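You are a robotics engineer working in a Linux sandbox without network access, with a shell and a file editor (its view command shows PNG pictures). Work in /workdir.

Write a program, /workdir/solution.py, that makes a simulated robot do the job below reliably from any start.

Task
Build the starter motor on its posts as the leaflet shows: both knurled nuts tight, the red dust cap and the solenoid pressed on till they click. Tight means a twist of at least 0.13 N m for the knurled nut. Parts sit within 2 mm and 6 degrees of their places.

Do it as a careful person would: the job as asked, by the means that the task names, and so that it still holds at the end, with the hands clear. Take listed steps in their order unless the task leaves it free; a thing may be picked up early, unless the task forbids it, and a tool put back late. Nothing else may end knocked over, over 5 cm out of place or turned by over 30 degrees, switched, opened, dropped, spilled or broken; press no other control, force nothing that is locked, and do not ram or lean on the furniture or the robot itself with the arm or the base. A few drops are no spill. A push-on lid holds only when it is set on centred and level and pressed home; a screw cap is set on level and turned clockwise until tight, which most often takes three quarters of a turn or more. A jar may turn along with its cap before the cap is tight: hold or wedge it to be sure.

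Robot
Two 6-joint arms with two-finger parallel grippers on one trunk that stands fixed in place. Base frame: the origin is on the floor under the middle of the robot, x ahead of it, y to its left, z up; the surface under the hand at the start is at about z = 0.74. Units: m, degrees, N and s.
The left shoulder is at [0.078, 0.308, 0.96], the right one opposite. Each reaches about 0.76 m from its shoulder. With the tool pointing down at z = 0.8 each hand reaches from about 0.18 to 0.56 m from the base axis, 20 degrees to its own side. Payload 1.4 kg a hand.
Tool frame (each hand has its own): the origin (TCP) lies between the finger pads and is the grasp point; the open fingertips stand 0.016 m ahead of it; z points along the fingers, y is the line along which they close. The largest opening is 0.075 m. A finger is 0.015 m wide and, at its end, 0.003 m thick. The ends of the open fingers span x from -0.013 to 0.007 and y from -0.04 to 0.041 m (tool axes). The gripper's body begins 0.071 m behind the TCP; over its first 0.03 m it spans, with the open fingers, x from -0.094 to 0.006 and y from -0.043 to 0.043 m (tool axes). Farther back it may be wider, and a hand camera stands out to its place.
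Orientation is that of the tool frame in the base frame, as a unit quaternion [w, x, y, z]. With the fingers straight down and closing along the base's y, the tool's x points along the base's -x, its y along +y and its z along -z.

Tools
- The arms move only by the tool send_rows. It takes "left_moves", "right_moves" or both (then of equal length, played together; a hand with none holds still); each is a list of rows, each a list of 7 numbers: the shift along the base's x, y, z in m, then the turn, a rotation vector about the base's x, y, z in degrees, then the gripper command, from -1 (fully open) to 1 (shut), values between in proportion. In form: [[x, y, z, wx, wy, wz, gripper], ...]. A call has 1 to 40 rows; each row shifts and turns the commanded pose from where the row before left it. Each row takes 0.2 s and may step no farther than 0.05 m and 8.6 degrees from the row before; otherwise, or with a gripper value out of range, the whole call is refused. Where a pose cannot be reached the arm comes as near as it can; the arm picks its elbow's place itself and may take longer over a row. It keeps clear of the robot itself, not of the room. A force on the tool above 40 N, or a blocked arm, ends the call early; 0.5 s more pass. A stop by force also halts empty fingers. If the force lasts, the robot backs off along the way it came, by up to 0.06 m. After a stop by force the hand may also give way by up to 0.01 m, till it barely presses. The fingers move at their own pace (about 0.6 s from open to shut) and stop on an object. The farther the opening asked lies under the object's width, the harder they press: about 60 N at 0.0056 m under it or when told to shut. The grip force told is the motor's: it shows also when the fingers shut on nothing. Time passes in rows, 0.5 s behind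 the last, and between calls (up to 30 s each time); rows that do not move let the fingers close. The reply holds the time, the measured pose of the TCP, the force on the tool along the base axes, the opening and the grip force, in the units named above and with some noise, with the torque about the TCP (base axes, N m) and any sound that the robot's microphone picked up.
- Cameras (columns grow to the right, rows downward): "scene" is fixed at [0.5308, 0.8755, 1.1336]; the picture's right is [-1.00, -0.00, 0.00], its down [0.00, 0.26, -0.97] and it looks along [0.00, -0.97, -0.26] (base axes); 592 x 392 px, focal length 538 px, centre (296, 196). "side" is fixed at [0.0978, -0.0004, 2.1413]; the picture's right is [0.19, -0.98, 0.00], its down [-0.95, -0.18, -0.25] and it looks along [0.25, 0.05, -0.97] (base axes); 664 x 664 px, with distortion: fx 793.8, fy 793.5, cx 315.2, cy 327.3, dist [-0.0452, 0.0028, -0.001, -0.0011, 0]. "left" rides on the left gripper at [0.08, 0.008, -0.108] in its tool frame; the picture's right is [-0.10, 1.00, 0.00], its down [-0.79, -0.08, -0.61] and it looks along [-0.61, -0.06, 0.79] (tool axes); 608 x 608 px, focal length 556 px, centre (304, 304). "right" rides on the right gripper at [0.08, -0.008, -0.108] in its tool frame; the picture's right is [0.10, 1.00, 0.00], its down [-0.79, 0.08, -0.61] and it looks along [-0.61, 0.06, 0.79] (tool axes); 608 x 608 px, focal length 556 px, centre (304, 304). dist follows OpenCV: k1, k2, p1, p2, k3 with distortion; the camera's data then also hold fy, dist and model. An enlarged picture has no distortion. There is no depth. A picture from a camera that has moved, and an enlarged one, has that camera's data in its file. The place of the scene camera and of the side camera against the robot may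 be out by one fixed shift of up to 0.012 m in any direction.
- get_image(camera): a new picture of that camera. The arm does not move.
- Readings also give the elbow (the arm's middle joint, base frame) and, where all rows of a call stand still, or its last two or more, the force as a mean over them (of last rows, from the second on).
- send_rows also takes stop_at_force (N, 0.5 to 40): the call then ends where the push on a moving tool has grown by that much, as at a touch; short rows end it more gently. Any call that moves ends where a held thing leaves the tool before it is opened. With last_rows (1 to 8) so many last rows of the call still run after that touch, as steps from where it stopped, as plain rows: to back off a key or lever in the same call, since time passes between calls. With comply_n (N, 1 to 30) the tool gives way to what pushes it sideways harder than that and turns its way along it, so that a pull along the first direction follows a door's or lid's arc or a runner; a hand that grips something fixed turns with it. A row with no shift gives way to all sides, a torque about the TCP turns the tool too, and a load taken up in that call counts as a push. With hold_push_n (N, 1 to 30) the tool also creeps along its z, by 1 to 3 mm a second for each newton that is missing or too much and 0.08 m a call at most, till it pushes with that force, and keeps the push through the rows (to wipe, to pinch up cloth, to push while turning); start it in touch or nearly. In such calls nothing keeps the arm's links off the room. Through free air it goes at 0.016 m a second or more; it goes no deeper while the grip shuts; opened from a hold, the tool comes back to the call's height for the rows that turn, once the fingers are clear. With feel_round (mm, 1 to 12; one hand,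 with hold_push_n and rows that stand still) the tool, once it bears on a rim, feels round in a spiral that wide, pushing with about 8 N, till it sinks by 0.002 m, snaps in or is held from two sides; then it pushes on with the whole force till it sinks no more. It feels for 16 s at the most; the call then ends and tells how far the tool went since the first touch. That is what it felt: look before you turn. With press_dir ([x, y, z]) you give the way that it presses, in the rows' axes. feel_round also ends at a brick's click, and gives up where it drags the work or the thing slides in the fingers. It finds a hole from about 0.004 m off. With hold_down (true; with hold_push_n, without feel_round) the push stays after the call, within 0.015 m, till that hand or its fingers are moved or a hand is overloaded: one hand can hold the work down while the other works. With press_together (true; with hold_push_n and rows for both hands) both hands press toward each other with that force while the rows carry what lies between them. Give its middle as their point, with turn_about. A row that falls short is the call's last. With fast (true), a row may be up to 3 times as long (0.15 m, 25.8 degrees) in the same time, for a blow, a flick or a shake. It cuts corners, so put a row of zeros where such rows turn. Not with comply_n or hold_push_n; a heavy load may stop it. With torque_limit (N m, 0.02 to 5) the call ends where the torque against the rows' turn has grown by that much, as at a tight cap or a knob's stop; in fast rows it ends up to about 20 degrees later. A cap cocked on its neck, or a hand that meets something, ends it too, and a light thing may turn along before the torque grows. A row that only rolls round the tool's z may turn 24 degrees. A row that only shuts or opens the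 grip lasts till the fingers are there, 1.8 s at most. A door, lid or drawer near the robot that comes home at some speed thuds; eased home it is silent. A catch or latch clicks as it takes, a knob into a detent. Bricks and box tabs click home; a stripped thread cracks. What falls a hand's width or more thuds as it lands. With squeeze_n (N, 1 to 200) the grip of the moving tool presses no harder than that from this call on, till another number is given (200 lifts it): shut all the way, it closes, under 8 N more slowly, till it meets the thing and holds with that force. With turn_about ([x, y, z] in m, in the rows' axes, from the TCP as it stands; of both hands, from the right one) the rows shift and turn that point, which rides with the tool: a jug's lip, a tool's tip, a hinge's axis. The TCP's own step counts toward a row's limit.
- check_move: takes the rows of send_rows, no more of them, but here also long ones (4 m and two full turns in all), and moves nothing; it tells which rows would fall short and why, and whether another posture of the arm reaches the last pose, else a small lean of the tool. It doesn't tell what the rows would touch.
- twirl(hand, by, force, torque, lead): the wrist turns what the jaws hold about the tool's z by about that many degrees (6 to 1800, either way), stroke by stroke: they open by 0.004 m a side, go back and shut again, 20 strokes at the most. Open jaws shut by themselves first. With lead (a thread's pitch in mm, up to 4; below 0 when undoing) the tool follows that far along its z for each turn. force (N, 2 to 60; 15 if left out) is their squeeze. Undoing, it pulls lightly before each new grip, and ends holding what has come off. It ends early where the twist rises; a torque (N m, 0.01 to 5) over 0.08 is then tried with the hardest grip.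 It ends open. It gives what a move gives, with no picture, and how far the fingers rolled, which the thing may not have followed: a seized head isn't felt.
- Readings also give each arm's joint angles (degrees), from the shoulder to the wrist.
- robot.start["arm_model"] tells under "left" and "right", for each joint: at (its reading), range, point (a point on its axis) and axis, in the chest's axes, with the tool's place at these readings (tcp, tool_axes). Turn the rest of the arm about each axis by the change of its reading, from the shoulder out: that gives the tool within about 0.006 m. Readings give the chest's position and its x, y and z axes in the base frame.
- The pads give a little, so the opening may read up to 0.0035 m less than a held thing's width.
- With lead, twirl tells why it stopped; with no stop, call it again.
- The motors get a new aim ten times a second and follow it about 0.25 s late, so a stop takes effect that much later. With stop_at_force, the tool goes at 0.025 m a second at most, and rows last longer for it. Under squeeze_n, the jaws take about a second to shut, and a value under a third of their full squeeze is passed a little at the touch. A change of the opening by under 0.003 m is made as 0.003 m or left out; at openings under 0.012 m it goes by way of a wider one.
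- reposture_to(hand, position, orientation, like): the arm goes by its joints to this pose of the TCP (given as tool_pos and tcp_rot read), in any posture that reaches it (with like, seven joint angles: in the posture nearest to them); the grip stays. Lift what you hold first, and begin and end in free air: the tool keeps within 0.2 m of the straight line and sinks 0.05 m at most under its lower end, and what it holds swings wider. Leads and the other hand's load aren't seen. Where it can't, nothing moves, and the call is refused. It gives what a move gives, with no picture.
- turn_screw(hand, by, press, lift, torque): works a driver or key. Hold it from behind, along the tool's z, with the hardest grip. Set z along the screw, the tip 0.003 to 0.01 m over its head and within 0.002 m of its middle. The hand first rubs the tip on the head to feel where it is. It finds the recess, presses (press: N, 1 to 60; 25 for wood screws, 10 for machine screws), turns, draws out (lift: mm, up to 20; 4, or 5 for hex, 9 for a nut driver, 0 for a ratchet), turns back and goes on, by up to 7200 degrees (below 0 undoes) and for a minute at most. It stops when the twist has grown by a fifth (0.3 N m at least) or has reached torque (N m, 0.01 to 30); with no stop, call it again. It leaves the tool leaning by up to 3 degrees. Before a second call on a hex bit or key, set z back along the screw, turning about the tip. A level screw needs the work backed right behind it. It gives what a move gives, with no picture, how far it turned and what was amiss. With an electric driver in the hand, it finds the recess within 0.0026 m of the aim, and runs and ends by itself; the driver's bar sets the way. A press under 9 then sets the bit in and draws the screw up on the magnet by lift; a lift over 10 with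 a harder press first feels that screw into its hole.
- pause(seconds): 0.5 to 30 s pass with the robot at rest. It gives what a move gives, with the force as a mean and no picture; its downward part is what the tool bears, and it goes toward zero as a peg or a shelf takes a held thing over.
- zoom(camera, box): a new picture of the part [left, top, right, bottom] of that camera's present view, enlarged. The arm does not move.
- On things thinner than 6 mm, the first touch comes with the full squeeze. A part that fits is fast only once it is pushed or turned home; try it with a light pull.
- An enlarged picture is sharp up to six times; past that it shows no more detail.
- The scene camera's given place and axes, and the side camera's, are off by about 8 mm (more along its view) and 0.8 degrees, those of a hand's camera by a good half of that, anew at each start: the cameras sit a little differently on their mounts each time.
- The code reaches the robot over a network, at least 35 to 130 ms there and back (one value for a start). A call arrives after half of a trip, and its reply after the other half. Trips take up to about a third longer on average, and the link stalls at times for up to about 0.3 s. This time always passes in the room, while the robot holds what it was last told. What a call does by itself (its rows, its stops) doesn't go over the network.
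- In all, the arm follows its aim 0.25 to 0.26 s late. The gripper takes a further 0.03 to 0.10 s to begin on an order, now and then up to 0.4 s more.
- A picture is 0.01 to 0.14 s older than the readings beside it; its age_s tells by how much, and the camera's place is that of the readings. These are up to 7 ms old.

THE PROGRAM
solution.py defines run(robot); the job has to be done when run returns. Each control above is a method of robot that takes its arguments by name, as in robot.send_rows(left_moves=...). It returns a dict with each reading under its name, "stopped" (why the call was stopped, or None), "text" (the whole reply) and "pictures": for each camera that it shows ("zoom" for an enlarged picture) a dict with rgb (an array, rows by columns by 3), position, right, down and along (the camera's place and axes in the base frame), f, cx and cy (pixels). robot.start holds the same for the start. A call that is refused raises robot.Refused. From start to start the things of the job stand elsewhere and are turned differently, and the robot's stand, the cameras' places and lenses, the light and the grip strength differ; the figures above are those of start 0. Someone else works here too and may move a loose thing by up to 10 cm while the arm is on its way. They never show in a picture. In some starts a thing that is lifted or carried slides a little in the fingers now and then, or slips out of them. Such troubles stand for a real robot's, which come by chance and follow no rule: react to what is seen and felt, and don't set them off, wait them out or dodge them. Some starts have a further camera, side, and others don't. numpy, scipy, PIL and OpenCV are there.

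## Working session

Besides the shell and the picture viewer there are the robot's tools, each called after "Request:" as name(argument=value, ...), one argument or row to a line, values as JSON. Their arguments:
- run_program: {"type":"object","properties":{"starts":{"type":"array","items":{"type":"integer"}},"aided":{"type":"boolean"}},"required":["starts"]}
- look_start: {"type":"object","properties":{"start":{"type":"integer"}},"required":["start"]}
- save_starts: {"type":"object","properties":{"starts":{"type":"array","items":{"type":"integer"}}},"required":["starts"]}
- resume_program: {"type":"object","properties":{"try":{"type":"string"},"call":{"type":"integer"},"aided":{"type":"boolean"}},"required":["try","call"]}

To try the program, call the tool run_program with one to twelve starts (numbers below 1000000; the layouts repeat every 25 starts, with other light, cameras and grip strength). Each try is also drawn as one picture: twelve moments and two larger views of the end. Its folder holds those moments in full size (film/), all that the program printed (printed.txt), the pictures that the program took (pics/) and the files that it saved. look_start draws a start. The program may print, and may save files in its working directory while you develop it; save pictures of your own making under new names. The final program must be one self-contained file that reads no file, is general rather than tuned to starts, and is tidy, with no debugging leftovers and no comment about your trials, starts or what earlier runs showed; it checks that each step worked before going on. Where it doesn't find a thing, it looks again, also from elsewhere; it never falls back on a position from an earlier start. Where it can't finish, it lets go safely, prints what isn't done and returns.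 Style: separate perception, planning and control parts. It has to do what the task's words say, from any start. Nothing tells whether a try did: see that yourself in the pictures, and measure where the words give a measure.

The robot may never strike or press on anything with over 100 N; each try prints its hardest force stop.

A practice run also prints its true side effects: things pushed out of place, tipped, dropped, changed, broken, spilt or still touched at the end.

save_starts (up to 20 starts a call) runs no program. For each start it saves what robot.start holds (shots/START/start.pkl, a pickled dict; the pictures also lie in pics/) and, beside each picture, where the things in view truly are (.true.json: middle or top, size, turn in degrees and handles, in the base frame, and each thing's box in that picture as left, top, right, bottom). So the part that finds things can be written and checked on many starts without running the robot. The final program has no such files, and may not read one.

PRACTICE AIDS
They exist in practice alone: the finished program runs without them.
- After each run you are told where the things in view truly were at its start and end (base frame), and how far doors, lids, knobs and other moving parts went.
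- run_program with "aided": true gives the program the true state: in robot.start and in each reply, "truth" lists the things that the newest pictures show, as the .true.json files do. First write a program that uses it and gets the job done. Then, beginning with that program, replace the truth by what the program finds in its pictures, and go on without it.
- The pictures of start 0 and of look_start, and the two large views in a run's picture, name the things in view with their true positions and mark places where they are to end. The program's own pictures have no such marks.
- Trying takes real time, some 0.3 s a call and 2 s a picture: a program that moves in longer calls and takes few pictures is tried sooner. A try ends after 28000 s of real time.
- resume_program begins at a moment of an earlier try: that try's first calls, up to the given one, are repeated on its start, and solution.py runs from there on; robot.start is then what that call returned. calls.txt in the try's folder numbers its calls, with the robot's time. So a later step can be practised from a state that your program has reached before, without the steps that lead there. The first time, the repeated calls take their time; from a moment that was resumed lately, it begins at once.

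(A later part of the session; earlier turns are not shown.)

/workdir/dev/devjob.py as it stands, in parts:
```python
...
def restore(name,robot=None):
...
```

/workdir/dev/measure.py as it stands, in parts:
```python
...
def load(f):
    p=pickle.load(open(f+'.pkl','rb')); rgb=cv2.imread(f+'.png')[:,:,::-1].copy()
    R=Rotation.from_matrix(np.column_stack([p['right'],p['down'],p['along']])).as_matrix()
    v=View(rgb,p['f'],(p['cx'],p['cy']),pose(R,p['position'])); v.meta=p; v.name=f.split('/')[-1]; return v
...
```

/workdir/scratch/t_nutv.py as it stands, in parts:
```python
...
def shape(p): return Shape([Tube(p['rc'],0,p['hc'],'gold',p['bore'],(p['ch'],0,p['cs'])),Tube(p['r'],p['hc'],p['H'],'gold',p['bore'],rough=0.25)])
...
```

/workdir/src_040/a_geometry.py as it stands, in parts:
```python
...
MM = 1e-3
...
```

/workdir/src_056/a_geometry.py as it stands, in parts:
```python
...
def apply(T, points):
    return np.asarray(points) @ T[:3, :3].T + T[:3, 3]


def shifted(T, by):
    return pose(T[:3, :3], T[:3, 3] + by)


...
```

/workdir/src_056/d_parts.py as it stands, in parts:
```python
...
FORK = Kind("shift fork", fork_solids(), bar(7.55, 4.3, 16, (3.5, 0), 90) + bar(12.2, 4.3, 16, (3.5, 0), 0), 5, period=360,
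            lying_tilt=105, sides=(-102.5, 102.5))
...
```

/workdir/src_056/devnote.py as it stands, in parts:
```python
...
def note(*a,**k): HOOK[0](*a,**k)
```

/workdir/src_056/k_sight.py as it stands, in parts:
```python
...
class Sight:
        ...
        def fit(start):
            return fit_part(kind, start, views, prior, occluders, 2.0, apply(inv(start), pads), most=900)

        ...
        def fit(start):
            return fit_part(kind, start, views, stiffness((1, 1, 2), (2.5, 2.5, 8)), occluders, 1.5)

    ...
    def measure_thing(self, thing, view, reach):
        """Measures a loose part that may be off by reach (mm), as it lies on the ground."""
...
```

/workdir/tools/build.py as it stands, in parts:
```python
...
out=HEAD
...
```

```bash
cd /workdir && grep -n "def measure_thing" -A14 src/k_sight.py; grep -n "^def fit_pose" -A48 src/e_fitting.py; cat > scratch/t_fk4.py <<'E'
from t_route import *
for f in ('056_start24/n/086','056_start24/n/091','056_start49/n/087','056_start49/n/091','056_start74/n/090','056_start99/n/087','055_start99/n/083'):
    job=restore('/workdir/runs/%s.pkl'%f); devnote.HOOK[0]=lambda *a,**k:None; w=job.world; v=job.saved['views'][0]
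    th=next(t for t in w.loose if t.kind is FORK); T0=th.T; m0=th.middle; out=[]
    for dx,dy in itertools.product((-4,0,4,8),(0,-4,-8,-12)):
        th.T=shifted(T0,np.array([dx,dy,0])*MM); fit=job.sight.measure_thing(th,v,3)
        out.append((round(float(fit.score),2),((apply(fit.T,FORK.shape.middle)-m0)/MM).round(1).tolist(),((apply(fit.seen_at[0],FORK.shape.middle)-m0)/MM).round(1).tolist()))
    th.T=T0; fit=job.sight.measure_thing(th,v,10)
    print(f,m0/MM,'now',round(fit.score,2),(apply(fit.T,FORK.shape.middle)-m0)/MM,sorted(out)[::-1][:2],flush=True)
E
cd scratch && timeout 200 python3 t_fk4.py
```

```text
248:    def measure_thing(self, thing, view, reach):
249-        """Measures a loose part that may be off by reach (mm), as it lies on the ground."""
250-        shape = thing.kind.shape
251-        occluders = self.loads() + self.world.bodies(without=thing)
252-        _, shift = slide_search(shape, thing.T, view, reach, occluders, grain=0.5, most=300)
253-        start = swung(thing.T, view, shift, thing.middle)
254-        prior = stiffness((4, 4, 0.7), (3, 3, 6))
255-        return fit_part(thing.kind, start, [view], prior, occluders, 2.5, expected=thing.T, most=900)
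147:def fit_pose(shape, start, views, prior, occluders=(), slack=2.0, pivot=None, expected=None, most=600, finest=0.12,
148-             edges=None):
149-    """Pulls a shape's edges onto the edges of the views. slack (mm) is how far off the start may be.
150-
151-    prior is the information matrix about the pose expected (the start if left out), for shifts of the pivot
152-    (in the shape's frame) and turns about it. Each view may see the shape a little off, as its doubt allows."""
153-    pivot = shape.middle if pivot is None else pivot
154-    expected = start if expected is None else expected
155-    T, information, offsets = start, prior, np.zeros((len(views), 6))
156-    scores, counts = np.zeros(len(views)), np.zeros(len(views))
157-    finest = max(finest * MM, min(view.pixel_size(apply(T, shape.middle)) for view in views))
158-    stages = max(int(math.log(finest / (slack * MM)) / math.log(0.62) + 0.6), 0)
159-    spreads = [slack * MM * 0.62 ** k for k in range(stages)] + [finest] * 2
160-    M = carried(T[:3, :3] @ (pivot - shape.middle))
161-    doubts = [M @ view_doubt(view, shape, apply(T, shape.middle)) @ M.T for view in views]
162-    given, edges = edges, [edges] * len(views)
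163-    for stage, spread in enumerate(spreads):
164-        seen_at = [nudged(T, offset, apply(T, pivot)) for offset in offsets]
165-        if given is None and (stage % 3 == 0 or stage == len(spreads) - 1):
166-            edges = [seen_edges(shape, at, view, occluders, most) for view, at in zip(views, seen_at)]
167-        matches = {k: match_edges(view, seen_at[k], edges[k], spread)
168-                   for k, view in enumerate(views) if len(edges[k][0]) > 3}
169-        for _ in range(2):
170-            centre = apply(T, pivot)
171-            information, pull = prior.copy(), -prior @ motion_between(expected, T, apply(expected, pivot))
172-            terms, scores[:], counts[:] = {}, 0, 0
173-            for k, (targets, distinct, width, weight) in matches.items():
174-                world, pixels, normals, rates = project_edges(views[k], nudged(T, offsets[k], centre), *edges[k][:2])
175-                residual = ((targets - pixels) * normals).sum(1)
176-                J = np.c_[rates, np.cross(world - centre, rates)]
177-                w = distinct * weight / (1 + (residual / width) ** 2) ** 1.5 / (2 * width) ** 2
178-                H = (J.T * w) @ J
179-                K = np.linalg.inv(np.eye(6) + H @ doubts[k])
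180-                terms[k] = K @ H, K @ (J.T @ (w * residual) + H @ offsets[k])
181-                information, pull = information + terms[k][0], pull + terms[k][1]
182-                borne = np.minimum(distinct * 1.5, 1) / (1 + (residual / width / 1.5) ** 4)
183-                scores[k], counts[k] = borne @ weight / weight.sum(), len(weight)
184-            step = np.linalg.solve(information, pull)
185-            T = nudged(T, step, centre)
186-            for k, (H, b) in terms.items():
187-                offsets[k] = doubts[k] @ (b - H @ step)
188-    centre = apply(T, pivot)
189-    return Fit(T, scores, counts, information, centre, [nudged(T, offset, centre) for offset in offsets])
190-
191-
192-@functools.lru_cache(16)
193-def orientation_maps(view, level):
194-    """For each of eight edge directions, how well each pixel of the shrunk picture shows an edge that way, in hundredths."""
195-    g = view.gradients(level) / np.float32(256)
056_start24/n/086 [668.52  58.36 755.93] now 0.47 [ 5.47 -3.97  0.34] [(0.57, [3.6, -10.8, 0.7], [4.2, -10.5, 2.2]), (0.53, [6.6, -12.4, 0.4], [6.9, -12.1, 1.2])]
056_start24/n/091 [673.93  54.29 756.28] now 0.55 [-0.59 -3.72  0.21] [(0.61, [-1.2, -7.0, 0.2], [-0.9, -6.7, 0.7]), (0.6, [0.7, -8.3, 0.0], [0.5, -8.3, -0.0])]
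056_start49/n/087 [671.35  56.47 755.96] now 0.34 [ 3.99 -6.04  0.47] [(0.53, [-1.9, -7.9, -0.1], [-2.1, -7.9, -0.3]), (0.53, [-2.9, -7.4, 0.1], [-2.8, -7.4, 0.1])]
056_start49/n/091 [675.32  50.44 756.43] now 0.46 [ 2.13 -5.72  0.54] [(0.51, [5.9, 2.8, -0.2], [5.7, 2.9, -0.4]), (0.51, [3.3, -7.6, 0.3], [3.6, -7.5, 0.8])]
056_start74/n/090 [669.85  56.25 755.79] now 0.54 [ 2.06 -3.12  0.68] [(0.56, [5.7, -5.4, 0.2], [5.6, -5.4, 0.5]), (0.55, [4.9, -5.1, 0.3], [5.1, -5.1, 0.7])]
056_start99/n/087 [669.5   57.75 756.42] now 0.44 [ 2.81 -4.86  0.1 ] [(0.62, [4.6, -8.6, 0.0], [4.4, -8.3, 0.1]), (0.61, [4.5, -8.2, 0.1], [4.3, -8.2, 0.2])]
055_start99/n/083 [670.81  57.45 755.87] now 0.58 [ 1.63 -3.45  0.28] [(0.7, [-2.2, -4.9, 1.0], [-1.8, -4.4, 2.6]), (0.64, [-0.3, -6.0, 0.6], [-0.1, -5.5, 1.8])]
```

```bash
cd /workdir && cmp solution.py solution_056.py && grep -c "note(" solution.py; grep -n "open(\|pickle\|/workdir" solution.py; python3 -c "import solution; print('ok')"
```

```text
0
ok
```

Request:
run_program(
  starts=[113,114,115,116,117,118,119,120,121,122,123,124],
)

```text
start 113: the program ran to its end; ended at 1538 s after 973 calls; force stops 0; side effects: none; picture: runs/057_start113/film.png
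truly, at the start (base frame, m): pinion drive middle [0.637, -0.039, 0.761], turned 151.0 degrees; shift fork middle [0.287, 0.054, 0.753], turned 122.0 degrees; ring gear middle [0.3, 0.383, 0.757], turned -5.0 degrees; planet carrier middle [0.65, -0.164, 0.773], turned -32.0 degrees; planet gear middle [0.371, 0.24, 0.756], turned -90.0 degrees; planet gear middle [0.521, 0.135, 0.756], turned -11.0 degrees; planet gear middle [0.314, 0.139, 0.756], turned -163.0 degrees; gear cover plate middle [0.346, -0.049, 0.758], turned 100.0 degrees; starter armature middle [0.597, 0.128, 0.803], turned 114.0 degrees; field frame middle [0.629, 0.328, 0.786], turned -70.0 degrees; brush plate middle [0.454, 0.225, 0.759], turned -90.0 degrees; end bracket middle [0.472, 0.329, 0.764], turned -157.0 degrees; solenoid plunger middle [0.363, -0.24, 0.762], turned 167.0 degrees; return spring middle [0.53, 0.019, 0.763], turned 0.0 degrees; knurled nut middle [0.275, 0.276, 0.746], turned 91.0 degrees; knurled nut middle [0.406, -0.184, 0.758], turned 82.0 degrees
truly, at the end (base frame, m): pinion drive middle [0.428, 0.105, 0.785], turned -136.0 degrees; shift fork middle [0.427, 0.077, 0.807], turned -90.0 degrees; ring gear middle [0.428, 0.105, 0.817], turned 158.0 degrees; planet carrier middle [0.428, 0.105, 0.79], turned 23.0 degrees; planet gear middle [0.436, 0.117, 0.822], turned 117.0 degrees; planet gear middle [0.441, 0.103, 0.819], turned 1.0 degrees; planet gear middle [0.422, 0.117, 0.819], turned -149.0 degrees; gear cover plate middle [0.346, -0.049, 0.758], turned 100.0 degrees; starter armature middle [0.597, 0.128, 0.803], turned 114.0 degrees; field frame middle [0.629, 0.328, 0.786], turned -70.0 degrees; brush plate middle [0.454, 0.225, 0.759],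 turned -90.0 degrees; end bracket middle [0.472, 0.329, 0.764], turned -157.0 degrees; solenoid plunger middle [0.363, -0.24, 0.762], turned 167.0 degrees; return spring middle [0.53, 0.019, 0.763], turned 0.0 degrees; knurled nut middle [0.275, 0.276, 0.746], turned 91.0 degrees; knurled nut middle [0.406, -0.184, 0.758], turned 82.0 degrees
Trying again, since the planet gear has left the hand.
Trying again, since the planet gear lies too deep in the hand.
Trying again, since the planet gear does not catch its pin.
Trying again, since the planet gear does not catch its pin.
Trying again, since the planet gear has shifted in the hand.
Trying again, since the planet gear does not catch its pin.
Trying again, since the planet gear lies too deep in the hand.
Trying again, since the planet gear can't be gripped where it seems to lie.
Trying again, since the planet gear can't be gripped where it seems to lie.
Trying again, since the planet gear can't be gripped where it seems to lie.
Trying again, since the planet gear can't be gripped where it seems to lie.
Trying again, since the planet gear can't be gripped where it seems to lie.
Trying again, since the planet gear can't be gripped where it seems to lie.
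Trying again, since the planet gear can't be gripped where it seems to lie.
Stopped, since the planet gear could not be put in its place. Not done: fit the planet gear, fit the gear cover plate, fit the armature, fit the field frame, fit the brush plate, fit the end bracket, fit the dust cap, fit the knurled nut, fit the knurled nut, fit the solenoid plunger, fit the return spring, fit the solenoid, tighten the nuts.

start 114: the program ran to its end; ended at 1671 s after 1074 calls; force stops 0; side effects: none; picture: runs/057_start114/film.png
truly, at the start (base frame, m): pinion drive middle [0.587, -0.008, 0.773], turned -81.0 degrees; shift fork middle [0.537, 0.08, 0.76], turned 85.0 degrees; ring gear middle [0.631, 0.275, 0.75], turned -85.0 degrees; planet carrier middle [0.622, -0.149, 0.773], turned -59.0 degrees; planet gear middle [0.638, -0.072, 0.744], turned 168.0 degrees; planet gear middle [0.276, 0.005, 0.744], turned -175.0 degrees; planet gear middle [0.412, -0.115, 0.756], turned 114.0 degrees; gear cover plate middle [0.303, 0.225, 0.758], turned 111.0 degrees; starter armature middle [0.478, 0.412, 0.791], turned -55.0 degrees; field frame middle [0.593, 0.195, 0.792], turned 98.0 degrees; brush plate middle [0.401, 0.239, 0.759], turned -68.0 degrees; end bracket middle [0.339, 0.371, 0.763], turned 45.0 degrees; solenoid plunger middle [0.52, -0.083, 0.774], turned -64.0 degrees; return spring middle [0.335, 0.119, 0.763], turned 123.0 degrees; knurled nut middle [0.275, -0.082, 0.746], turned 27.0 degrees; knurled nut middle [0.319, 0.044, 0.758], turned -117.0 degrees
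truly, at the end (base frame, m): pinion drive middle [0.427, 0.105, 0.785], turned -26.0 degrees; shift fork middle [0.426, 0.077, 0.807], turned -91.0 degrees; ring gear middle [0.427, 0.105, 0.817], turned 119.0 degrees; planet carrier middle [0.427, 0.105, 0.79], turned 28.0 degrees; planet gear middle [0.42, 0.093, 0.819], turned 124.0 degrees; planet gear middle [0.44, 0.104, 0.819], turned -74.0 degrees; planet gear middle [0.42, 0.117, 0.819], turned 24.0 degrees; starter armature middle [0.427, 0.105, 0.866], turned -70.0 degrees; field frame middle [0.427, 0.105, 0.856], turned -90.0 degrees; brush plate middle [0.427, 0.105, 0.899], turned -90.0 degrees; end bracket middle [0.427, 0.104, 0.91], turned -90.0 degrees; solenoid plunger middle [0.427, 0.047, 0.829], turned -16.0 degrees; return spring middle [0.427, 0.046, 0.852], turned 111.0 degrees; knurled nut middle [0.389, 0.105, 0.917], turned 20.0 degrees; knurled nut middle [0.465, 0.105, 0.918], turned -140.0 degrees; dust cap middle [0.427, 0.104, 0.919], turned -90.0 degrees
Trying again, since the planet gear has shifted in the hand.
Trying again, since the planet gear lies too deep in the hand.
The starter motor is built.

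start 115: the program ran to its end; ended at 1004 s after 646 calls; force stops 0; side effects: none; picture: runs/057_start115/film.png
truly, at the start (base frame, m): pinion drive middle [0.47, -0.082, 0.773], turned -152.0 degrees; shift fork middle [0.686, 0.321, 0.748], turned 111.0 degrees; ring gear middle [0.381, 0.282, 0.762], turned 43.0 degrees; planet carrier middle [0.688, -0.191, 0.773], turned -166.0 degrees; planet gear middle [0.348, 0.017, 0.747], turned -90.0 degrees; planet gear middle [0.345, -0.214, 0.744], turned 135.0 degrees; planet gear middle [0.333, -0.118, 0.744], turned -66.0 degrees; gear cover plate middle [0.327, 0.201, 0.751], turned -3.0 degrees; starter armature middle [0.552, 0.41, 0.791], turned 49.0 degrees; field frame middle [0.705, 0.13, 0.77], turned 87.0 degrees; brush plate middle [0.478, 0.214, 0.759], turned 176.0 degrees; end bracket middle [0.497, 0.318, 0.764], turned -90.0 degrees; solenoid plunger middle [0.323, -0.04, 0.762], turned -135.0 degrees; return spring middle [0.318, 0.082, 0.751], turned -21.0 degrees; knurled nut middle [0.402, -0.09, 0.758], turned 71.0 degrees; knurled nut middle [0.368, 0.092, 0.758], turned 3.0 degrees
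truly, at the end (base frame, m): pinion drive middle [0.477, 0.105, 0.785], turned -76.0 degrees; shift fork middle [0.477, 0.078, 0.807], turned -90.0 degrees; ring gear middle [0.476, 0.105, 0.817], turned 80.0 degrees; planet carrier middle [0.477, 0.105, 0.79], turned -88.0 degrees; planet gear middle [0.159, 0.031, 0.053], turned 0.0 degrees; planet gear middle [0.47, 0.117, 0.819], turned 32.0 degrees; planet gear middle [0.49, 0.106, 0.819], turned -154.0 degrees; gear cover plate middle [0.327, 0.201, 0.751], turned -3.0 degrees; starter armature middle [0.552, 0.41, 0.791], turned 49.0 degrees; field frame middle [0.705, 0.13, 0.77], turned 87.0 degrees; brush plate middle [0.478, 0.214, 0.759], turned 176.0 degrees; end bracket middle [0.497, 0.318, 0.764], turned -90.0 degrees; solenoid plunger middle [0.323, -0.04, 0.762], turned -135.0 degrees; return spring middle [0.318, 0.082, 0.751], turned -21.0 degrees; knurled nut middle [0.402, -0.09, 0.758], turned 71.0 degrees; knurled nut middle [0.368, 0.092, 0.758], turned 3.0 degrees
Trying again, since the planet gear is not where it was.
Trying again, since the planet gear is not where it was.
Trying again, since the planet gear is not where it was.
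Trying again, since the planet gear is not where it was.
Trying again, since the planet gear is not where it was.
Trying again, since the planet gear does not catch its pin.
Trying again, since the planet gear has left the hand.
Trying again, since the planet gear can't be gripped where it seems to lie.
Stopped, since the planet gear could not be put in its place. Not done: fit the planet gear, fit the gear cover plate, fit the armature, fit the field frame, fit the brush plate, fit the end bracket, fit the dust cap, fit the knurled nut, fit the knurled nut, fit the solenoid plunger, fit the return spring, fit the solenoid, tighten the nuts.

start 116: the program ran to its end; ended at 1347 s after 868 calls; force stops 0; side effects: none; picture: runs/057_start116/film.png
truly, at the start (base frame, m): pinion drive middle [0.478, 0.121, 0.773], turned 86.0 degrees; shift fork middle [0.569, 0.149, 0.756], turned 0.0 degrees; ring gear middle [0.269, 0.402, 0.75], turned 92.0 degrees; planet carrier middle [0.234, -0.123, 0.773], turned 5.0 degrees; planet gear middle [0.328, -0.005, 0.756], turned -1.0 degrees; planet gear middle [0.398, -0.131, 0.756], turned -36.0 degrees; planet gear middle [0.601, -0.02, 0.744], turned -165.0 degrees; gear cover plate middle [0.256, 0.13, 0.758], turned 10.0 degrees; starter armature middle [0.263, 0.045, 0.803], turned -144.0 degrees; field frame middle [0.521, 0.329, 0.792], turned 56.0 degrees; brush plate middle [0.404, 0.225, 0.759], turned -90.0 degrees; end bracket middle [0.392, 0.357, 0.764], turned -136.0 degrees; solenoid plunger middle [0.231, -0.209, 0.762], turned -103.0 degrees; return spring middle [0.528, -0.22, 0.751], turned -96.0 degrees; knurled nut middle [0.297, -0.229, 0.746], turned 43.0 degrees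; knurled nut middle [0.371, -0.09, 0.758], turned -65.0 degrees
truly, at the end (base frame, m): pinion drive middle [0.377, 0.105, 0.785], turned -66.0 degrees; shift fork middle [0.376, 0.077, 0.807], turned -90.0 degrees; ring gear middle [0.377, 0.105, 0.817], turned 155.0 degrees; planet carrier middle [0.377, 0.105, 0.79], turned 31.0 degrees; planet gear middle [0.391, 0.106, 0.819], turned 26.0 degrees; planet gear middle [0.37, 0.117, 0.819], turned -25.0 degrees; planet gear middle [0.371, 0.093, 0.819], turned 128.0 degrees; gear cover plate middle [0.377, 0.105, 0.83], turned -115.0 degrees; starter armature middle [0.377, 0.105, 0.866], turned -103.0 degrees; field frame middle [0.377, 0.105, 0.856], turned -90.0 degrees; brush plate middle [0.377, 0.105, 0.899], turned -90.0 degrees; end bracket middle [0.377, 0.104, 0.91], turned -90.0 degrees; solenoid plunger middle [0.376, 0.047, 0.829], turned -178.0 degrees; knurled nut middle [0.339, 0.105, 0.917], turned 34.0 degrees; knurled nut middle [0.415, 0.105, 0.918], turned -64.0 degrees; dust cap middle [0.377, 0.104, 0.919], turned -26.0 degrees
The starter motor is built.

start 117: the program ran to its end; ended at 1576 s after 1049 calls; force stops 0; side effects: none; picture: runs/057_start117/film.png
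truly, at the start (base frame, m): pinion drive middle [0.507, -0.236, 0.761], turned -142.0 degrees; shift fork middle [0.508, 0.075, 0.76], turned -134.0 degrees; ring gear middle [0.247, 0.135, 0.76], turned 154.0 degrees; planet carrier middle [0.562, 0.206, 0.773], turned 115.0 degrees; planet gear middle [0.41, -0.132, 0.756], turned 37.0 degrees; planet gear middle [0.592, -0.138, 0.744], turned 9.0 degrees; planet gear middle [0.35, -0.092, 0.756], turned -54.0 degrees; gear cover plate middle [0.27, 0.423, 0.746], turned -130.0 degrees; starter armature middle [0.303, 0.247, 0.803], turned -78.0 degrees; field frame middle [0.537, 0.316, 0.792], turned -157.0 degrees; brush plate middle [0.433, 0.203, 0.759], turned -96.0 degrees; end bracket middle [0.428, 0.396, 0.752], turned -80.0 degrees; solenoid plunger middle [0.585, 0.026, 0.762], turned 136.0 degrees; return spring middle [0.232, -0.072, 0.751], turned -121.0 degrees; knurled nut middle [0.269, -0.043, 0.758], turned 58.0 degrees; knurled nut middle [0.225, 0.207, 0.746], turned -106.0 degrees
truly, at the end (base frame, m): pinion drive middle [0.376, 0.105, 0.785], turned -90.0 degrees; shift fork middle [0.376, 0.077, 0.807], turned -90.0 degrees; planet carrier middle [0.376, 0.105, 0.79], turned 146.0 degrees; planet gear middle [0.371, 0.117, 0.819], turned 96.0 degrees; planet gear middle [0.369, 0.094, 0.819], turned 62.0 degrees; planet gear middle [0.39, 0.104, 0.819], turned 156.0 degrees; gear cover plate middle [0.376, 0.105, 0.83], turned 106.0 degrees; starter armature middle [0.376, 0.105, 0.866], turned -81.0 degrees; field frame middle [0.376, 0.105, 0.856], turned -90.0 degrees; brush plate middle [0.377, 0.105, 0.899], turned -90.0 degrees; end bracket middle [0.376, 0.104, 0.91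], turned -90.0 degrees; solenoid plunger middle [0.376, 0.047, 0.829], turned -175.0 degrees; return spring middle [0.376, 0.047, 0.852], turned 103.0 degrees; knurled nut middle [0.415, 0.105, 0.918], turned 80.0 degrees; knurled nut middle [0.339, 0.105, 0.917], turned -152.0 degrees; dust cap middle [0.376, 0.104, 0.919], turned -22.0 degrees
Trying again, since the planet gear lies too deep in the hand.
Trying again, since the gear cover plate is not where it was.
The starter motor is built.

start 118: the program ran to its end; ended at 1709 s after 1048 calls; force stops 0; side effects: none; picture: runs/057_start118/film.png
truly, at the start (base frame, m): pinion drive middle [0.576, -0.208, 0.761], turned -88.0 degrees; shift fork middle [0.579, -0.017, 0.752], turned -34.0 degrees; ring gear middle [0.422, 0.317, 0.75], turned -90.0 degrees; planet carrier middle [0.507, 0.106, 0.785], turned 91.0 degrees; planet gear middle [0.461, -0.184, 0.756], turned -46.0 degrees; planet gear middle [0.574, -0.315, 0.744], turned -153.0 degrees; planet gear middle [0.228, -0.086, 0.744], turned -20.0 degrees; gear cover plate middle [0.288, 0.084, 0.758], turned 19.0 degrees; starter armature middle [0.569, 0.066, 0.791], turned -4.0 degrees; field frame middle [0.583, 0.275, 0.78], turned -150.0 degrees; brush plate middle [0.404, 0.125, 0.759], turned -90.0 degrees; end bracket middle [0.397, 0.218, 0.764], turned -90.0 degrees; solenoid plunger middle [0.506, -0.251, 0.774], turned -143.0 degrees; return spring middle [0.337, -0.284, 0.763], turned 24.0 degrees; knurled nut middle [0.626, -0.098, 0.746], turned -179.0 degrees; knurled nut middle [0.297, -0.324, 0.746], turned -31.0 degrees
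truly, at the end (base frame, m): pinion drive middle [0.377, 0.005, 0.785], turned -12.0 degrees; shift fork middle [0.377, -0.022, 0.807], turned -90.0 degrees; ring gear middle [0.377, 0.005, 0.817], turned 35.0 degrees; planet carrier middle [0.377, 0.005, 0.79], turned 31.0 degrees; planet gear middle [0.391, 0.005, 0.819], turned 144.0 degrees; planet gear middle [0.37, 0.016, 0.819], turned -37.0 degrees; planet gear middle [0.37, -0.007, 0.819], turned 169.0 degrees; gear cover plate middle [0.377, 0.005, 0.83], turned 46.0 degrees; starter armature middle [0.377, 0.004, 0.866], turned 5.0 degrees; field frame middle [0.377, 0.004, 0.856], turned -90.0 degrees; brush plate middle [0.377, 0.005, 0.899], turned -90.0 degrees; end bracket middle [0.377, 0.004, 0.91], turned -90.0 degrees; solenoid plunger middle [0.377, -0.053, 0.829], turned -88.0 degrees; return spring middle [0.377, -0.053, 0.852], turned -30.0 degrees; knurled nut middle [0.339, 0.005, 0.917], turned 151.0 degrees; knurled nut middle [0.415, 0.005, 0.918], turned -26.0 degrees
Trying again, since the planet gear is not where it was.
Trying again, since the grip has missed the planet gear.
Trying again, since the planet gear has shifted in the hand.
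Trying again, since the planet gear has left the hand.
Trying again, since the planet gear is not where it was.
Trying again, since a move was cut short.
Trying again, since a move was cut short.
Trying again, since a move was cut short.
The starter motor is built.

start 119: the program ran to its end; ended at 1761 s after 1133 calls; force stops 0; side effects: none; picture: runs/057_start119/film.png
truly, at the start (base frame, m): pinion drive middle [0.633, -0.072, 0.761], turned 130.0 degrees; shift fork middle [0.569, 0.035, 0.76], turned 174.0 degrees; ring gear middle [0.28, 0.27, 0.756], turned 151.0 degrees; planet carrier middle [0.643, 0.188, 0.773], turned 94.0 degrees; planet gear middle [0.638, -0.169, 0.744], turned 138.0 degrees; planet gear middle [0.284, -0.108, 0.744], turned -158.0 degrees; planet gear middle [0.281, 0.115, 0.744], turned -178.0 degrees; gear cover plate middle [0.353, -0.083, 0.758], turned 170.0 degrees; starter armature middle [0.51, 0.351, 0.791], turned -179.0 degrees; field frame middle [0.569, 0.115, 0.792], turned 100.0 degrees; brush plate middle [0.408, 0.139, 0.759], turned -101.0 degrees; end bracket middle [0.447, 0.268, 0.764], turned -90.0 degrees; solenoid plunger middle [0.632, -0.214, 0.762], turned 78.0 degrees; return spring middle [0.36, -0.263, 0.751], turned -6.0 degrees; knurled nut middle [0.386, -0.23, 0.758], turned 1.0 degrees; knurled nut middle [0.265, 0.184, 0.746], turned -132.0 degrees
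truly, at the end (base frame, m): pinion drive middle [0.427, 0.055, 0.785], turned -170.0 degrees; shift fork middle [0.427, 0.027, 0.807], turned -90.0 degrees; ring gear middle [0.427, 0.055, 0.817], turned -109.0 degrees; planet carrier middle [0.427, 0.055, 0.79], turned 31.0 degrees; planet gear middle [0.42, 0.067, 0.819], turned -74.0 degrees; planet gear middle [0.421, 0.043, 0.819], turned 98.0 degrees; planet gear middle [0.441, 0.056, 0.819], turned -175.0 degrees; gear cover plate middle [0.427, 0.055, 0.83], turned -131.0 degrees; starter armature middle [0.427, 0.055, 0.866], turned 156.0 degrees; field frame middle [0.428, 0.055, 0.856], turned -89.0 degrees; brush plate middle [0.428, 0.055, 0.899], turned -90.0 degrees; end bracket middle [0.427, 0.054, 0.91], turned -90.0 degrees; solenoid plunger middle [0.427, -0.003, 0.829], turned 125.0 degrees; return spring middle [0.427, -0.004, 0.852], turned 52.0 degrees; knurled nut middle [0.465, 0.055, 0.918], turned 24.0 degrees; knurled nut middle [0.389, 0.055, 0.917], turned 157.0 degrees
Trying again, since the planet gear lies too deep in the hand.
Trying again, since the planet gear lies too deep in the hand.
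Trying again, since the planet gear lies too deep in the hand.
Trying again, since there is no clear way.
The starter motor is built.

start 120: the program ran to its end; ended at 1608 s after 975 calls; force stops 0; side effects: none; picture: runs/057_start120/film.png
truly, at the start (base frame, m): pinion drive middle [0.261, 0.004, 0.773], turned 180.0 degrees; shift fork middle [0.571, -0.032, 0.752], turned 76.0 degrees; ring gear middle [0.262, 0.082, 0.762], turned -121.0 degrees; planet carrier middle [0.24, -0.111, 0.773], turned -112.0 degrees; planet gear middle [0.579, 0.202, 0.744], turned -79.0 degrees; planet gear middle [0.334, -0.294, 0.744], turned -91.0 degrees; planet gear middle [0.457, 0.129, 0.756], turned 130.0 degrees; gear cover plate middle [0.247, 0.212, 0.756], turned 19.0 degrees; starter armature middle [0.567, -0.12, 0.791], turned -106.0 degrees; field frame middle [0.581, 0.259, 0.786], turned -2.0 degrees; brush plate middle [0.388, 0.207, 0.759], turned 81.0 degrees; end bracket middle [0.416, 0.364, 0.752], turned -70.0 degrees; solenoid plunger middle [0.236, -0.043, 0.762], turned 34.0 degrees; return spring middle [0.573, 0.092, 0.751], turned 99.0 degrees; knurled nut middle [0.495, -0.268, 0.746], turned 120.0 degrees; knurled nut middle [0.292, -0.285, 0.746], turned -8.0 degrees
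truly, at the end (base frame, m): pinion drive middle [0.377, 0.055, 0.785], turned -178.0 degrees; shift fork middle [0.377, 0.027, 0.807], turned -90.0 degrees; ring gear middle [0.377, 0.055, 0.817], turned 38.0 degrees; planet carrier middle [0.377, 0.055, 0.79], turned -93.0 degrees; planet gear middle [0.37, 0.043, 0.819], turned -47.0 degrees; planet gear middle [0.371, 0.067, 0.819], turned 139.0 degrees; planet gear middle [0.391, 0.054, 0.819], turned -14.0 degrees; gear cover plate middle [0.378, 0.055, 0.83], turned 85.0 degrees; starter armature middle [0.378, 0.054, 0.866], turned -107.0 degrees; field frame middle [0.378, 0.054, 0.856], turned -90.0 degrees; brush plate middle [0.378, 0.054, 0.899], turned 90.0 degrees; end bracket middle [0.377, 0.054, 0.91], turned -90.0 degrees; solenoid plunger middle [0.377, -0.003, 0.829], turned -102.0 degrees; return spring middle [0.377, -0.004, 0.852], turned 99.0 degrees; knurled nut middle [0.339, 0.055, 0.917], turned 114.0 degrees; knurled nut middle [0.415, 0.055, 0.918], turned 18.0 degrees
Trying again, since the hand has met something.
The starter motor is built.

start 121: the program ran to its end; ended at 1598 s after 1044 calls; force stops 0; side effects: none; picture: runs/057_start121/film.png
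truly, at the start (base frame, m): pinion drive middle [0.567, -0.323, 0.761], turned 126.0 degrees; shift fork middle [0.579, 0.076, 0.752], turned -27.0 degrees; ring gear middle [0.262, -0.112, 0.762], turned 170.0 degrees; planet carrier middle [0.585, -0.134, 0.773], turned -92.0 degrees; planet gear middle [0.223, 0.013, 0.744], turned -61.0 degrees; planet gear middle [0.278, -0.016, 0.756], turned -40.0 degrees; planet gear middle [0.397, -0.307, 0.756], turned -40.0 degrees; gear cover plate middle [0.55, -0.031, 0.758], turned -111.0 degrees; starter armature middle [0.474, 0.085, 0.803], turned -180.0 degrees; field frame middle [0.398, 0.245, 0.78], turned 134.0 degrees; brush plate middle [0.346, 0.076, 0.759], turned 53.0 degrees; end bracket middle [0.27, 0.264, 0.752], turned 105.0 degrees; solenoid plunger middle [0.217, -0.048, 0.762], turned 14.0 degrees; return spring middle [0.269, -0.246, 0.763], turned -41.0 degrees; knurled nut middle [0.232, 0.052, 0.746], turned 71.0 degrees; knurled nut middle [0.347, -0.369, 0.746], turned -178.0 degrees
truly, at the end (base frame, m): pinion drive middle [0.377, -0.045, 0.785], turned -179.0 degrees; shift fork middle [0.377, -0.073, 0.807], turned -90.0 degrees; ring gear middle [0.377, -0.045, 0.817], turned -152.0 degrees; planet carrier middle [0.377, -0.045, 0.79], turned -92.0 degrees; planet gear middle [0.37, -0.057, 0.819], turned -139.0 degrees; planet gear middle [0.37, -0.033, 0.819], turned 67.0 degrees; gear cover plate middle [0.377, -0.045, 0.83], turned -172.0 degrees; starter armature middle [0.377, -0.045, 0.866], turned -173.0 degrees; field frame middle [0.377, -0.045, 0.856], turned -67.0 degrees; brush plate middle [0.377, -0.045, 0.899], turned 0.0 degrees; end bracket middle [0.377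, -0.046, 0.91], turned 90.0 degrees; solenoid plunger middle [0.376, -0.103, 0.829], turned -70.0 degrees; return spring middle [0.376, -0.103, 0.852], turned -134.0 degrees; knurled nut middle [0.339, -0.045, 0.917], turned 157.0 degrees; knurled nut middle [0.415, -0.045, 0.918], turned -116.0 degrees; dust cap middle [0.377, -0.046, 0.919], turned 107.0 degrees
Trying again, since the planet gear is not where it was.
Trying again, since the planet gear lies too deep in the hand.
Trying again, since the field frame has left the hand.
Trying again, since the return spring does not go down.
The starter motor is built.

start 122: the program ran to its end; ended at 1747 s after 1149 calls; force stops 0; side effects: none; picture: runs/057_start122/film.png
truly, at the start (base frame, m): pinion drive middle [0.424, -0.181, 0.773], turned 47.0 degrees; shift fork middle [0.575, 0.258, 0.76], turned -160.0 degrees; ring gear middle [0.346, 0.273, 0.762], turned -73.0 degrees; planet carrier middle [0.275, -0.049, 0.773], turned -66.0 degrees; planet gear middle [0.6, -0.225, 0.744], turned -98.0 degrees; planet gear middle [0.542, 0.195, 0.756], turned -125.0 degrees; planet gear middle [0.31, -0.226, 0.744], turned 102.0 degrees; gear cover plate middle [0.297, 0.052, 0.757], turned -116.0 degrees; starter armature middle [0.319, 0.153, 0.803], turned 80.0 degrees; field frame middle [0.656, 0.364, 0.77], turned 110.0 degrees; brush plate middle [0.438, 0.257, 0.759], turned -60.0 degrees; end bracket middle [0.445, 0.391, 0.758], turned 31.0 degrees; solenoid plunger middle [0.484, -0.164, 0.774], turned -159.0 degrees; return spring middle [0.323, -0.181, 0.763], turned 160.0 degrees; knurled nut middle [0.274, -0.141, 0.746], turned -47.0 degrees; knurled nut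 middle [0.263, 0.121, 0.746], turned 167.0 degrees
truly, at the end (base frame, m): pinion drive middle [0.427, 0.105, 0.785], turned 118.0 degrees; shift fork middle [0.428, 0.077, 0.807], turned -89.0 degrees; ring gear middle [0.428, 0.105, 0.817], turned 71.0 degrees; planet carrier middle [0.428, 0.105, 0.79], turned 29.0 degrees; planet gear middle [0.42, 0.093, 0.819], turned -52.0 degrees; planet gear middle [0.421, 0.116, 0.819], turned -24.0 degrees; planet gear middle [0.441, 0.104, 0.819], turned 7.0 degrees; gear cover plate middle [0.428, 0.104, 0.83], turned -29.0 degrees; starter armature middle [0.428, 0.104, 0.866], turned 56.0 degrees; field frame middle [0.428, 0.104, 0.856], turned -89.0 degrees; brush plate middle [0.428, 0.104, 0.899], turned -90.0 degrees; end bracket middle [0.428, 0.104, 0.91], turned -90.0 degrees; solenoid plunger middle [0.428, 0.047, 0.829], turned -128.0 degrees; return spring middle [0.428, 0.047, 0.852], turned 178.0 degrees; knurled nut middle [0.389, 0.105, 0.917], turned 109.0 degrees; knurled nut middle [0.465, 0.105, 0.918], turned 109.0 degrees
Trying again, since the planet gear lies too deep in the hand.
Trying again, since the planet gear lies too deep in the hand.
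Trying again, since a move was cut short.
Trying again, since the field frame lies otherwise than was planned for.
Trying again, since the solenoid lies otherwise than was planned for.
The starter motor is built.

start 123: the program ran to its end; ended at 1574 s after 978 calls; force stops 0; side effects: none; picture: runs/057_start123/film.png
truly, at the start (base frame, m): pinion drive middle [0.209, -0.015, 0.773], turned -96.0 degrees; shift fork middle [0.471, -0.092, 0.76], turned -67.0 degrees; ring gear middle [0.205, 0.281, 0.762], turned 114.0 degrees; planet carrier middle [0.513, -0.233, 0.773], turned -159.0 degrees; planet gear middle [0.276, -0.293, 0.744], turned 125.0 degrees; planet gear middle [0.421, 0.156, 0.756], turned -126.0 degrees; planet gear middle [0.461, 0.02, 0.756], turned 164.0 degrees; gear cover plate middle [0.534, 0.158, 0.746], turned -15.0 degrees; starter armature middle [0.342, 0.346, 0.791], turned -58.0 degrees; field frame middle [0.53, 0.353, 0.77], turned -41.0 degrees; brush plate middle [0.354, 0.175, 0.759], turned -90.0 degrees; end bracket middle [0.362, 0.265, 0.764], turned -88.0 degrees; solenoid plunger middle [0.222, 0.159, 0.774], turned 73.0 degrees; return spring middle [0.181, -0.062, 0.751], turned 150.0 degrees; knurled nut middle [0.481, -0.173, 0.758], turned 62.0 degrees; knurled nut middle [0.274, -0.128, 0.758], turned 24.0 degrees
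truly, at the end (base frame, m): pinion drive middle [0.327, 0.055, 0.785], turned 178.0 degrees; shift fork middle [0.327, 0.027, 0.807], turned -90.0 degrees; ring gear middle [0.327, 0.056, 0.817], turned 1.0 degrees; planet carrier middle [0.327, 0.056, 0.79], turned -92.0 degrees; planet gear middle [0.32, 0.044, 0.819], turned 22.0 degrees; planet gear middle [0.321, 0.068, 0.819], turned 6.0 degrees; planet gear middle [0.34, 0.055, 0.819], turned 21.0 degrees; gear cover plate middle [0.327, 0.056, 0.83], turned 21.0 degrees; starter armature middle [0.327, 0.055, 0.866], turned -119.0 degrees; field frame middle [0.327, 0.056, 0.856], turned -89.0 degrees; brush plate middle [0.327, 0.056, 0.899], turned -90.0 degrees; end bracket middle [0.327, 0.055, 0.91], turned -90.0 degrees; solenoid plunger middle [0.327, -0.003, 0.829], turned -48.0 degrees; return spring middle [0.181, -0.062, 0.751], turned 150.0 degrees; knurled nut middle [0.365, 0.055, 0.918], turned 69.0 degrees; knurled nut middle [0.289, 0.056, 0.917], turned -9.0 degrees
Trying again, since the return spring can't be gripped where it seems to lie.
Trying again, since the return spring can't be gripped where it seems to lie.
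Trying again, since the return spring can't be gripped where it seems to lie.
Trying again, since the return spring can't be gripped where it seems to lie.
Trying again, since the return spring can't be gripped where it seems to lie.
Trying again, since the return spring can't be gripped where it seems to lie.
Trying again, since the return spring can't be gripped where it seems to lie.
Stopped, since the return spring could not be put in its place. Not done: fit the return spring, fit the solenoid.

start 124: the program ran to its end; ended at 1732 s after 1110 calls; force stops 0; side effects: none; picture: runs/057_start124/film.png
truly, at the start (base frame, m): pinion drive middle [0.604, -0.378, 0.761], turned 162.0 degrees; shift fork middle [0.66, 0.065, 0.757], turned -63.0 degrees; ring gear middle [0.361, 0.177, 0.762], turned -104.0 degrees; planet carrier middle [0.316, 0.003, 0.773], turned -178.0 degrees; planet gear middle [0.31, -0.064, 0.744], turned 125.0 degrees; planet gear middle [0.348, -0.32, 0.747], turned -90.0 degrees; planet gear middle [0.379, -0.045, 0.756], turned -111.0 degrees; gear cover plate middle [0.38, -0.208, 0.758], turned -32.0 degrees; starter armature middle [0.518, 0.258, 0.791], turned 35.0 degrees; field frame middle [0.643, 0.157, 0.792], turned 37.0 degrees; brush plate middle [0.502, 0.043, 0.759], turned 139.0 degrees; end bracket middle [0.497, 0.168, 0.764], turned -90.0 degrees; solenoid plunger middle [0.683, -0.108, 0.751], turned -90.0 degrees; return spring middle [0.41, -0.35, 0.751], turned 155.0 degrees; knurled nut middle [0.424, -0.298, 0.758], turned 104.0 degrees; knurled nut middle [0.7, -0.207, 0.746], turned -65.0 degrees
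truly, at the end (base frame, m): pinion drive middle [0.477, -0.045, 0.785], turned -104.0 degrees; shift fork middle [0.477, -0.073, 0.807], turned -91.0 degrees; ring gear middle [0.477, -0.045, 0.817], turned 180.0 degrees; planet carrier middle [0.477, -0.045, 0.79], turned 151.0 degrees; planet gear middle [0.49, -0.045, 0.819], turned -57.0 degrees; planet gear middle [0.47, -0.034, 0.819], turned 98.0 degrees; planet gear middle [0.47, -0.057, 0.819], turned 87.0 degrees; gear cover plate middle [0.477, -0.045, 0.83], turned -66.0 degrees; starter armature middle [0.477, -0.045, 0.866], turned 20.0 degrees; field frame middle [0.477, -0.045, 0.856], turned -90.0 degrees; brush plate middle [0.477, -0.046, 0.899], turned -180.0 degrees; end bracket middle [0.477, -0.046, 0.91], turned -90.0 degrees; solenoid plunger middle [0.477, -0.103, 0.829], turned -135.0 degrees; knurled nut middle [0.515, -0.045, 0.918], turned 124.0 degrees; knurled nut middle [0.439, -0.045, 0.917], turned -99.0 degrees; dust cap middle [0.477, -0.046, 0.919], turned 90.0 degrees
Trying again, since the shift fork is not where it was.
Trying again, since the planet gear can't be gripped where it seems to lie.
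Trying again, since the return spring is not where it was.
The starter motor is built.
```

```bash
cd /workdir && ls runs/057_start115 && ls runs/057_start115/pics | wc -l && sed -n 1,5p runs/057_start115/calls.txt && ls runs/057_start115/pics | sed -n 100,110p; cat runs/057_start115/pics/$(ls runs/057_start115/pics | grep json | sed -n 60p); grep -n "def is_seated" -A14 src/*.py; grep -n "LOOSELY_SEATED =" src/*.py;  grep -n "^FRAME" -A5 src/d_parts.py
```

```text
calls.txt
film
film.png
pics
printed.txt
solution.py
492
1 1.9 s send_rows
2 3.6 s send_rows
3 3.6 s get_image
4 7.0 s send_rows
5 7.1 s get_image
169_zoom.png
174_left.json
174_left.png
175_zoom.json
175_zoom.png
186_left.json
186_left.png
187_zoom.json
187_zoom.png
190_zoom.json
190_zoom.png
{"position": [0.4973, -0.0435, 0.9272], "right": [-0.9936, -0.0845, -0.0759], "down": [-0.062, -0.1558, 0.9859], "along": [-0.0951, 0.9842, 0.1496], "f": 556.3, "cx": 304.0, "cy": 304.0, "age_s": 0.029}src/k_sight.py:8:def is_seated(kind, T, seat):
src/k_sight.py-9-    x, y, z, *_ = motion_between(seat, T, seat[:3, 3]) / MM
src/k_sight.py-10-    if kind in (FRAME, BRUSH_PLATE) and abs(wrap(yaw_of(T[:3, 0]) - yaw_of(seat[:3, 0]), kind.period)) > 5.5:
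src/k_sight.py-11-        return False
src/k_sight.py-12-    return math.hypot(x, y) < (6 if kind is PLANET else 2.3) and z < 1.7 and angle_between(T[:3, 2], EZ) < 4.5
src/k_sight.py-13-
src/k_sight.py-14-
src/k_sight.py-15-def fit_part(kind, start, views, prior, occluders, slack, pivot=None, expected=None, most=600):
src/k_sight.py-16-    """Fits a part that is seen from near by. However they are turned, a planet is fitted tooth for tooth, and the
src/k_sight.py-17-    field frame by its label."""
src/k_sight.py-18-    pivot, expected = kind.shape.middle if pivot is None else pivot, start if expected is None else expected
src/k_sight.py-19-
src/k_sight.py-20-    def refit(shape, T, motion):
src/k_sight.py-21-        return fit_pose(shape, T @ motion, views, prior, occluders, 1.0, apply(inv(motion), pivot), expected @ motion, most)
src/k_sight.py-22-
src/g_world.py:6:LOOSELY_SEATED = (PINION, FORK, CARRIER, PLANET, ARMATURE, PLUNGER, SPRING)
117:FRAME = Kind("field frame", [Tube(30, 0, 80, "black", 26.36, (0.4, 0.4, 1.2, 1.2)),
118-                             Tube(26.36, 14, 66, "black", 22.2, (0, 0, 1.2, 1.2)), LABEL],
119-             [Hold(60, 0, 80), *walls(3.64, 66, 80, 28.2)], 460, period=360, squeeze=60)
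120-BRUSH_PLATE = Kind("brush plate", [Tube(26, 0, 4, "brown", 13.25, (1,)), Tube(30, 4, 6, "brown", 13.25, (0.4, 0.4))]
121-                   + [box(14.75, 23.75, -5, 5, 6, 14, "gold", yaw=a) for a in QUARTERS]
122-                   + [box(12.9, 14.75, -3.75, 3.75, 7.5, 13, "black", yaw=a) for a in QUARTERS],
```

View /workdir/runs/057_start115/film.png

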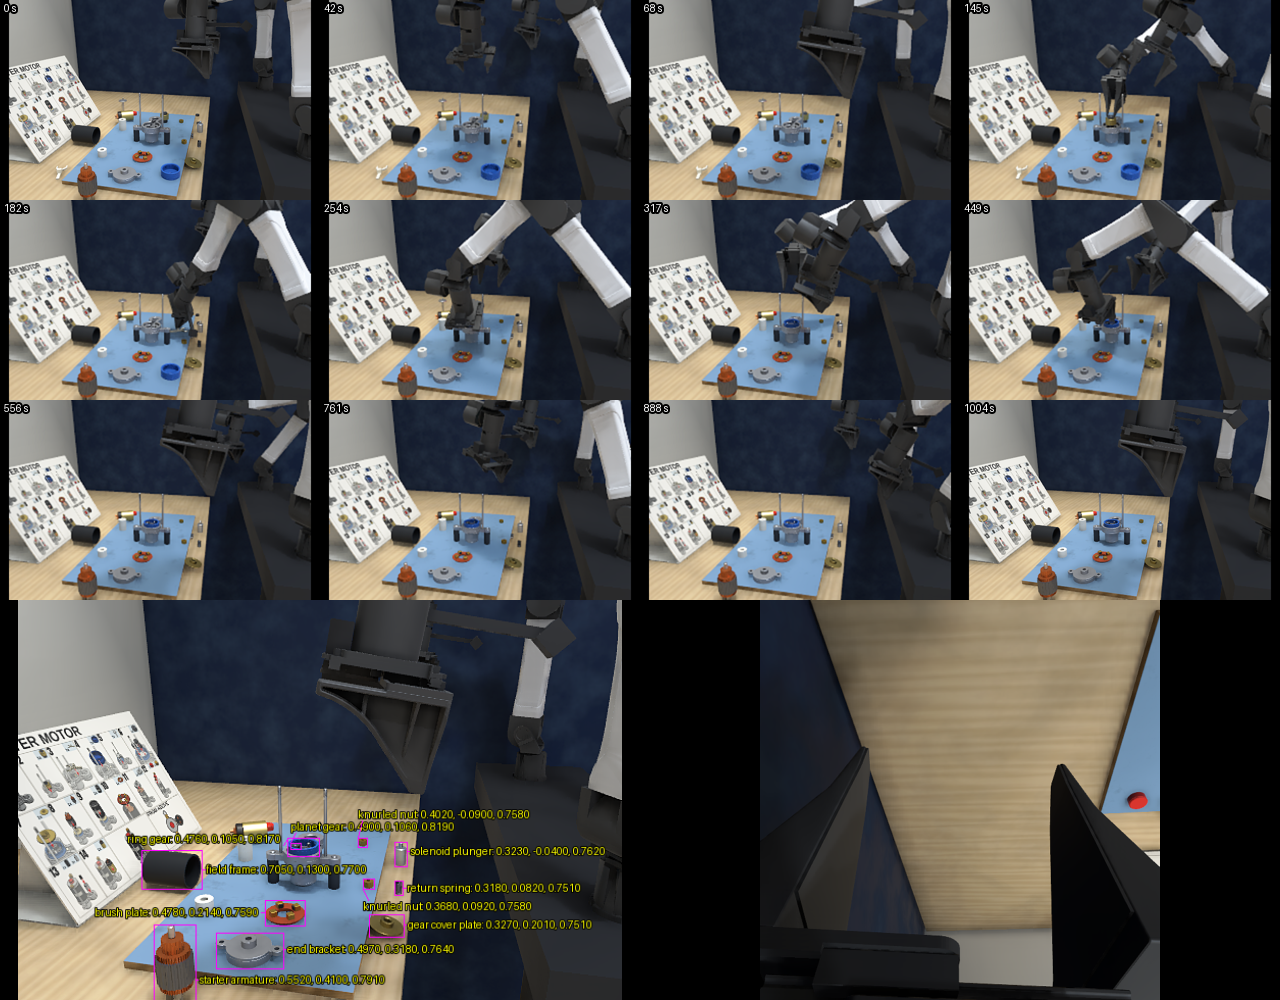

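```bash
cd /workdir && cat > tools/piclist.py <<'E'
import sys,glob,json,numpy as np
run,a,b=sys.argv[1],int(sys.argv[2]),int(sys.argv[3]); T={int(l.split()[0]):l.split()[1] for l in open(f'/workdir/runs/{run}/calls.txt')}
out=[]
for f in sorted(glob.glob(f'/workdir/runs/{run}/pics/*.json'),key=lambda f:int(f.split('/')[-1].split('_')[0])):
    n=int(f.split('/')[-1].split('_')[0])
    if a<=n<=b and (len(sys.argv)<5 or 'zoom' in f):
        j=json.load(open(f)); p=np.array(j['position']); d=np.array(j['along'])+np.array(j['right'])*(304-j['cx'])/j['f']+np.array(j['down'])*(304-j['cy'])/j['f']
        g=p+d*(0.75-p[2])/min(d[2],-0.2); out.append('%s@%s f%d(%d,%d)'%(f.split('/')[-1][:-5].replace('_zoom','z'),T.get(n),j['f'],*g[:2]*1000))
print(' '.join(out))
E
python3 tools/piclist.py 057_start115 220 646 z; grep -v "send_rows$\|get_image$\|zoom$" runs/057_start115/calls.txt | head
```

```text
220z@378.3 f1327(593,35) 225z@381.8 f2053(325,-118) 242z@393.5 f1318(484,319) 247z@405.2 f1319(484,319) 252z@417.3 f1321(485,301) 256z@421.5 f1320(485,301) 260z@425.5 f1320(485,301) 263z@429.6 f1320(484,300) 269z@449.0 f1319(484,300) 274z@453.8 f1319(484,300) 277z@454.9 f878(504,120) 278z@456.2 f1320(484,301) 284z@460.5 f2087(338,-213) 306z@477.7 f1317(550,269) 313z@482.8 f1319(551,271) 318z@493.6 f1322(544,258) 325z@503.6 f1322(544,258) 332z@514.1 f1323(544,258) 338z@521.0 f1324(544,259) 344z@529.9 f1324(544,259) 349z@536.5 f1324(544,259) 353z@545.4 f1323(543,258) 356z@549.3 f2004(293,-372) 366z@570.3 f1607(499,22) 383z@594.7 f2225(266,-424) 385z@597.8 f2225(264,-425) 393z@616.1 f2225(278,-382) 395z@619.7 f2225(282,-378) 399z@627.3 f1984(283,-259) 405z@636.5 f1611(499,22) 428z@675.3 f2225(285,-241) 430z@679.1 f2225(282,-245) 433z@684.0 f1962(286,-224) 440z@693.3 f1612(499,21) 463z@728.3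 f2225(283,-252) 465z@730.5 f2225(272,-272) 468z@733.8 f1957(285,-332) 474z@743.1 f1609(499,21) 491z@780.2 f2225(263,-419) 493z@782.9 f2225(265,-426) 501z@797.0 f2225(287,-383) 504z@801.1 f2225(278,-379) 532z@851.4 f2225(328,15) 534z@853.9 f2225(328,15) 537z@856.1 f1872(273,635) 544z@869.0 f1605(499,22) 559z@903.1 f2225(294,613) 561z@906.2 f2225(297,602) 596z@947.1 f2225(344,5) 598z@947.6 f2225(334,12) 602z@948.6 f1866(345,11) 615z@952.0 f2064(390,286) 632z@974.5 f1824(546,251) 639z@982.8 f1825(547,251) 642z@988.5 f1826(547,252) 644z@993.5 f1826(547,252) 646z@1004.2 f1825(547,252)
625 962.0 s reposture_to
```

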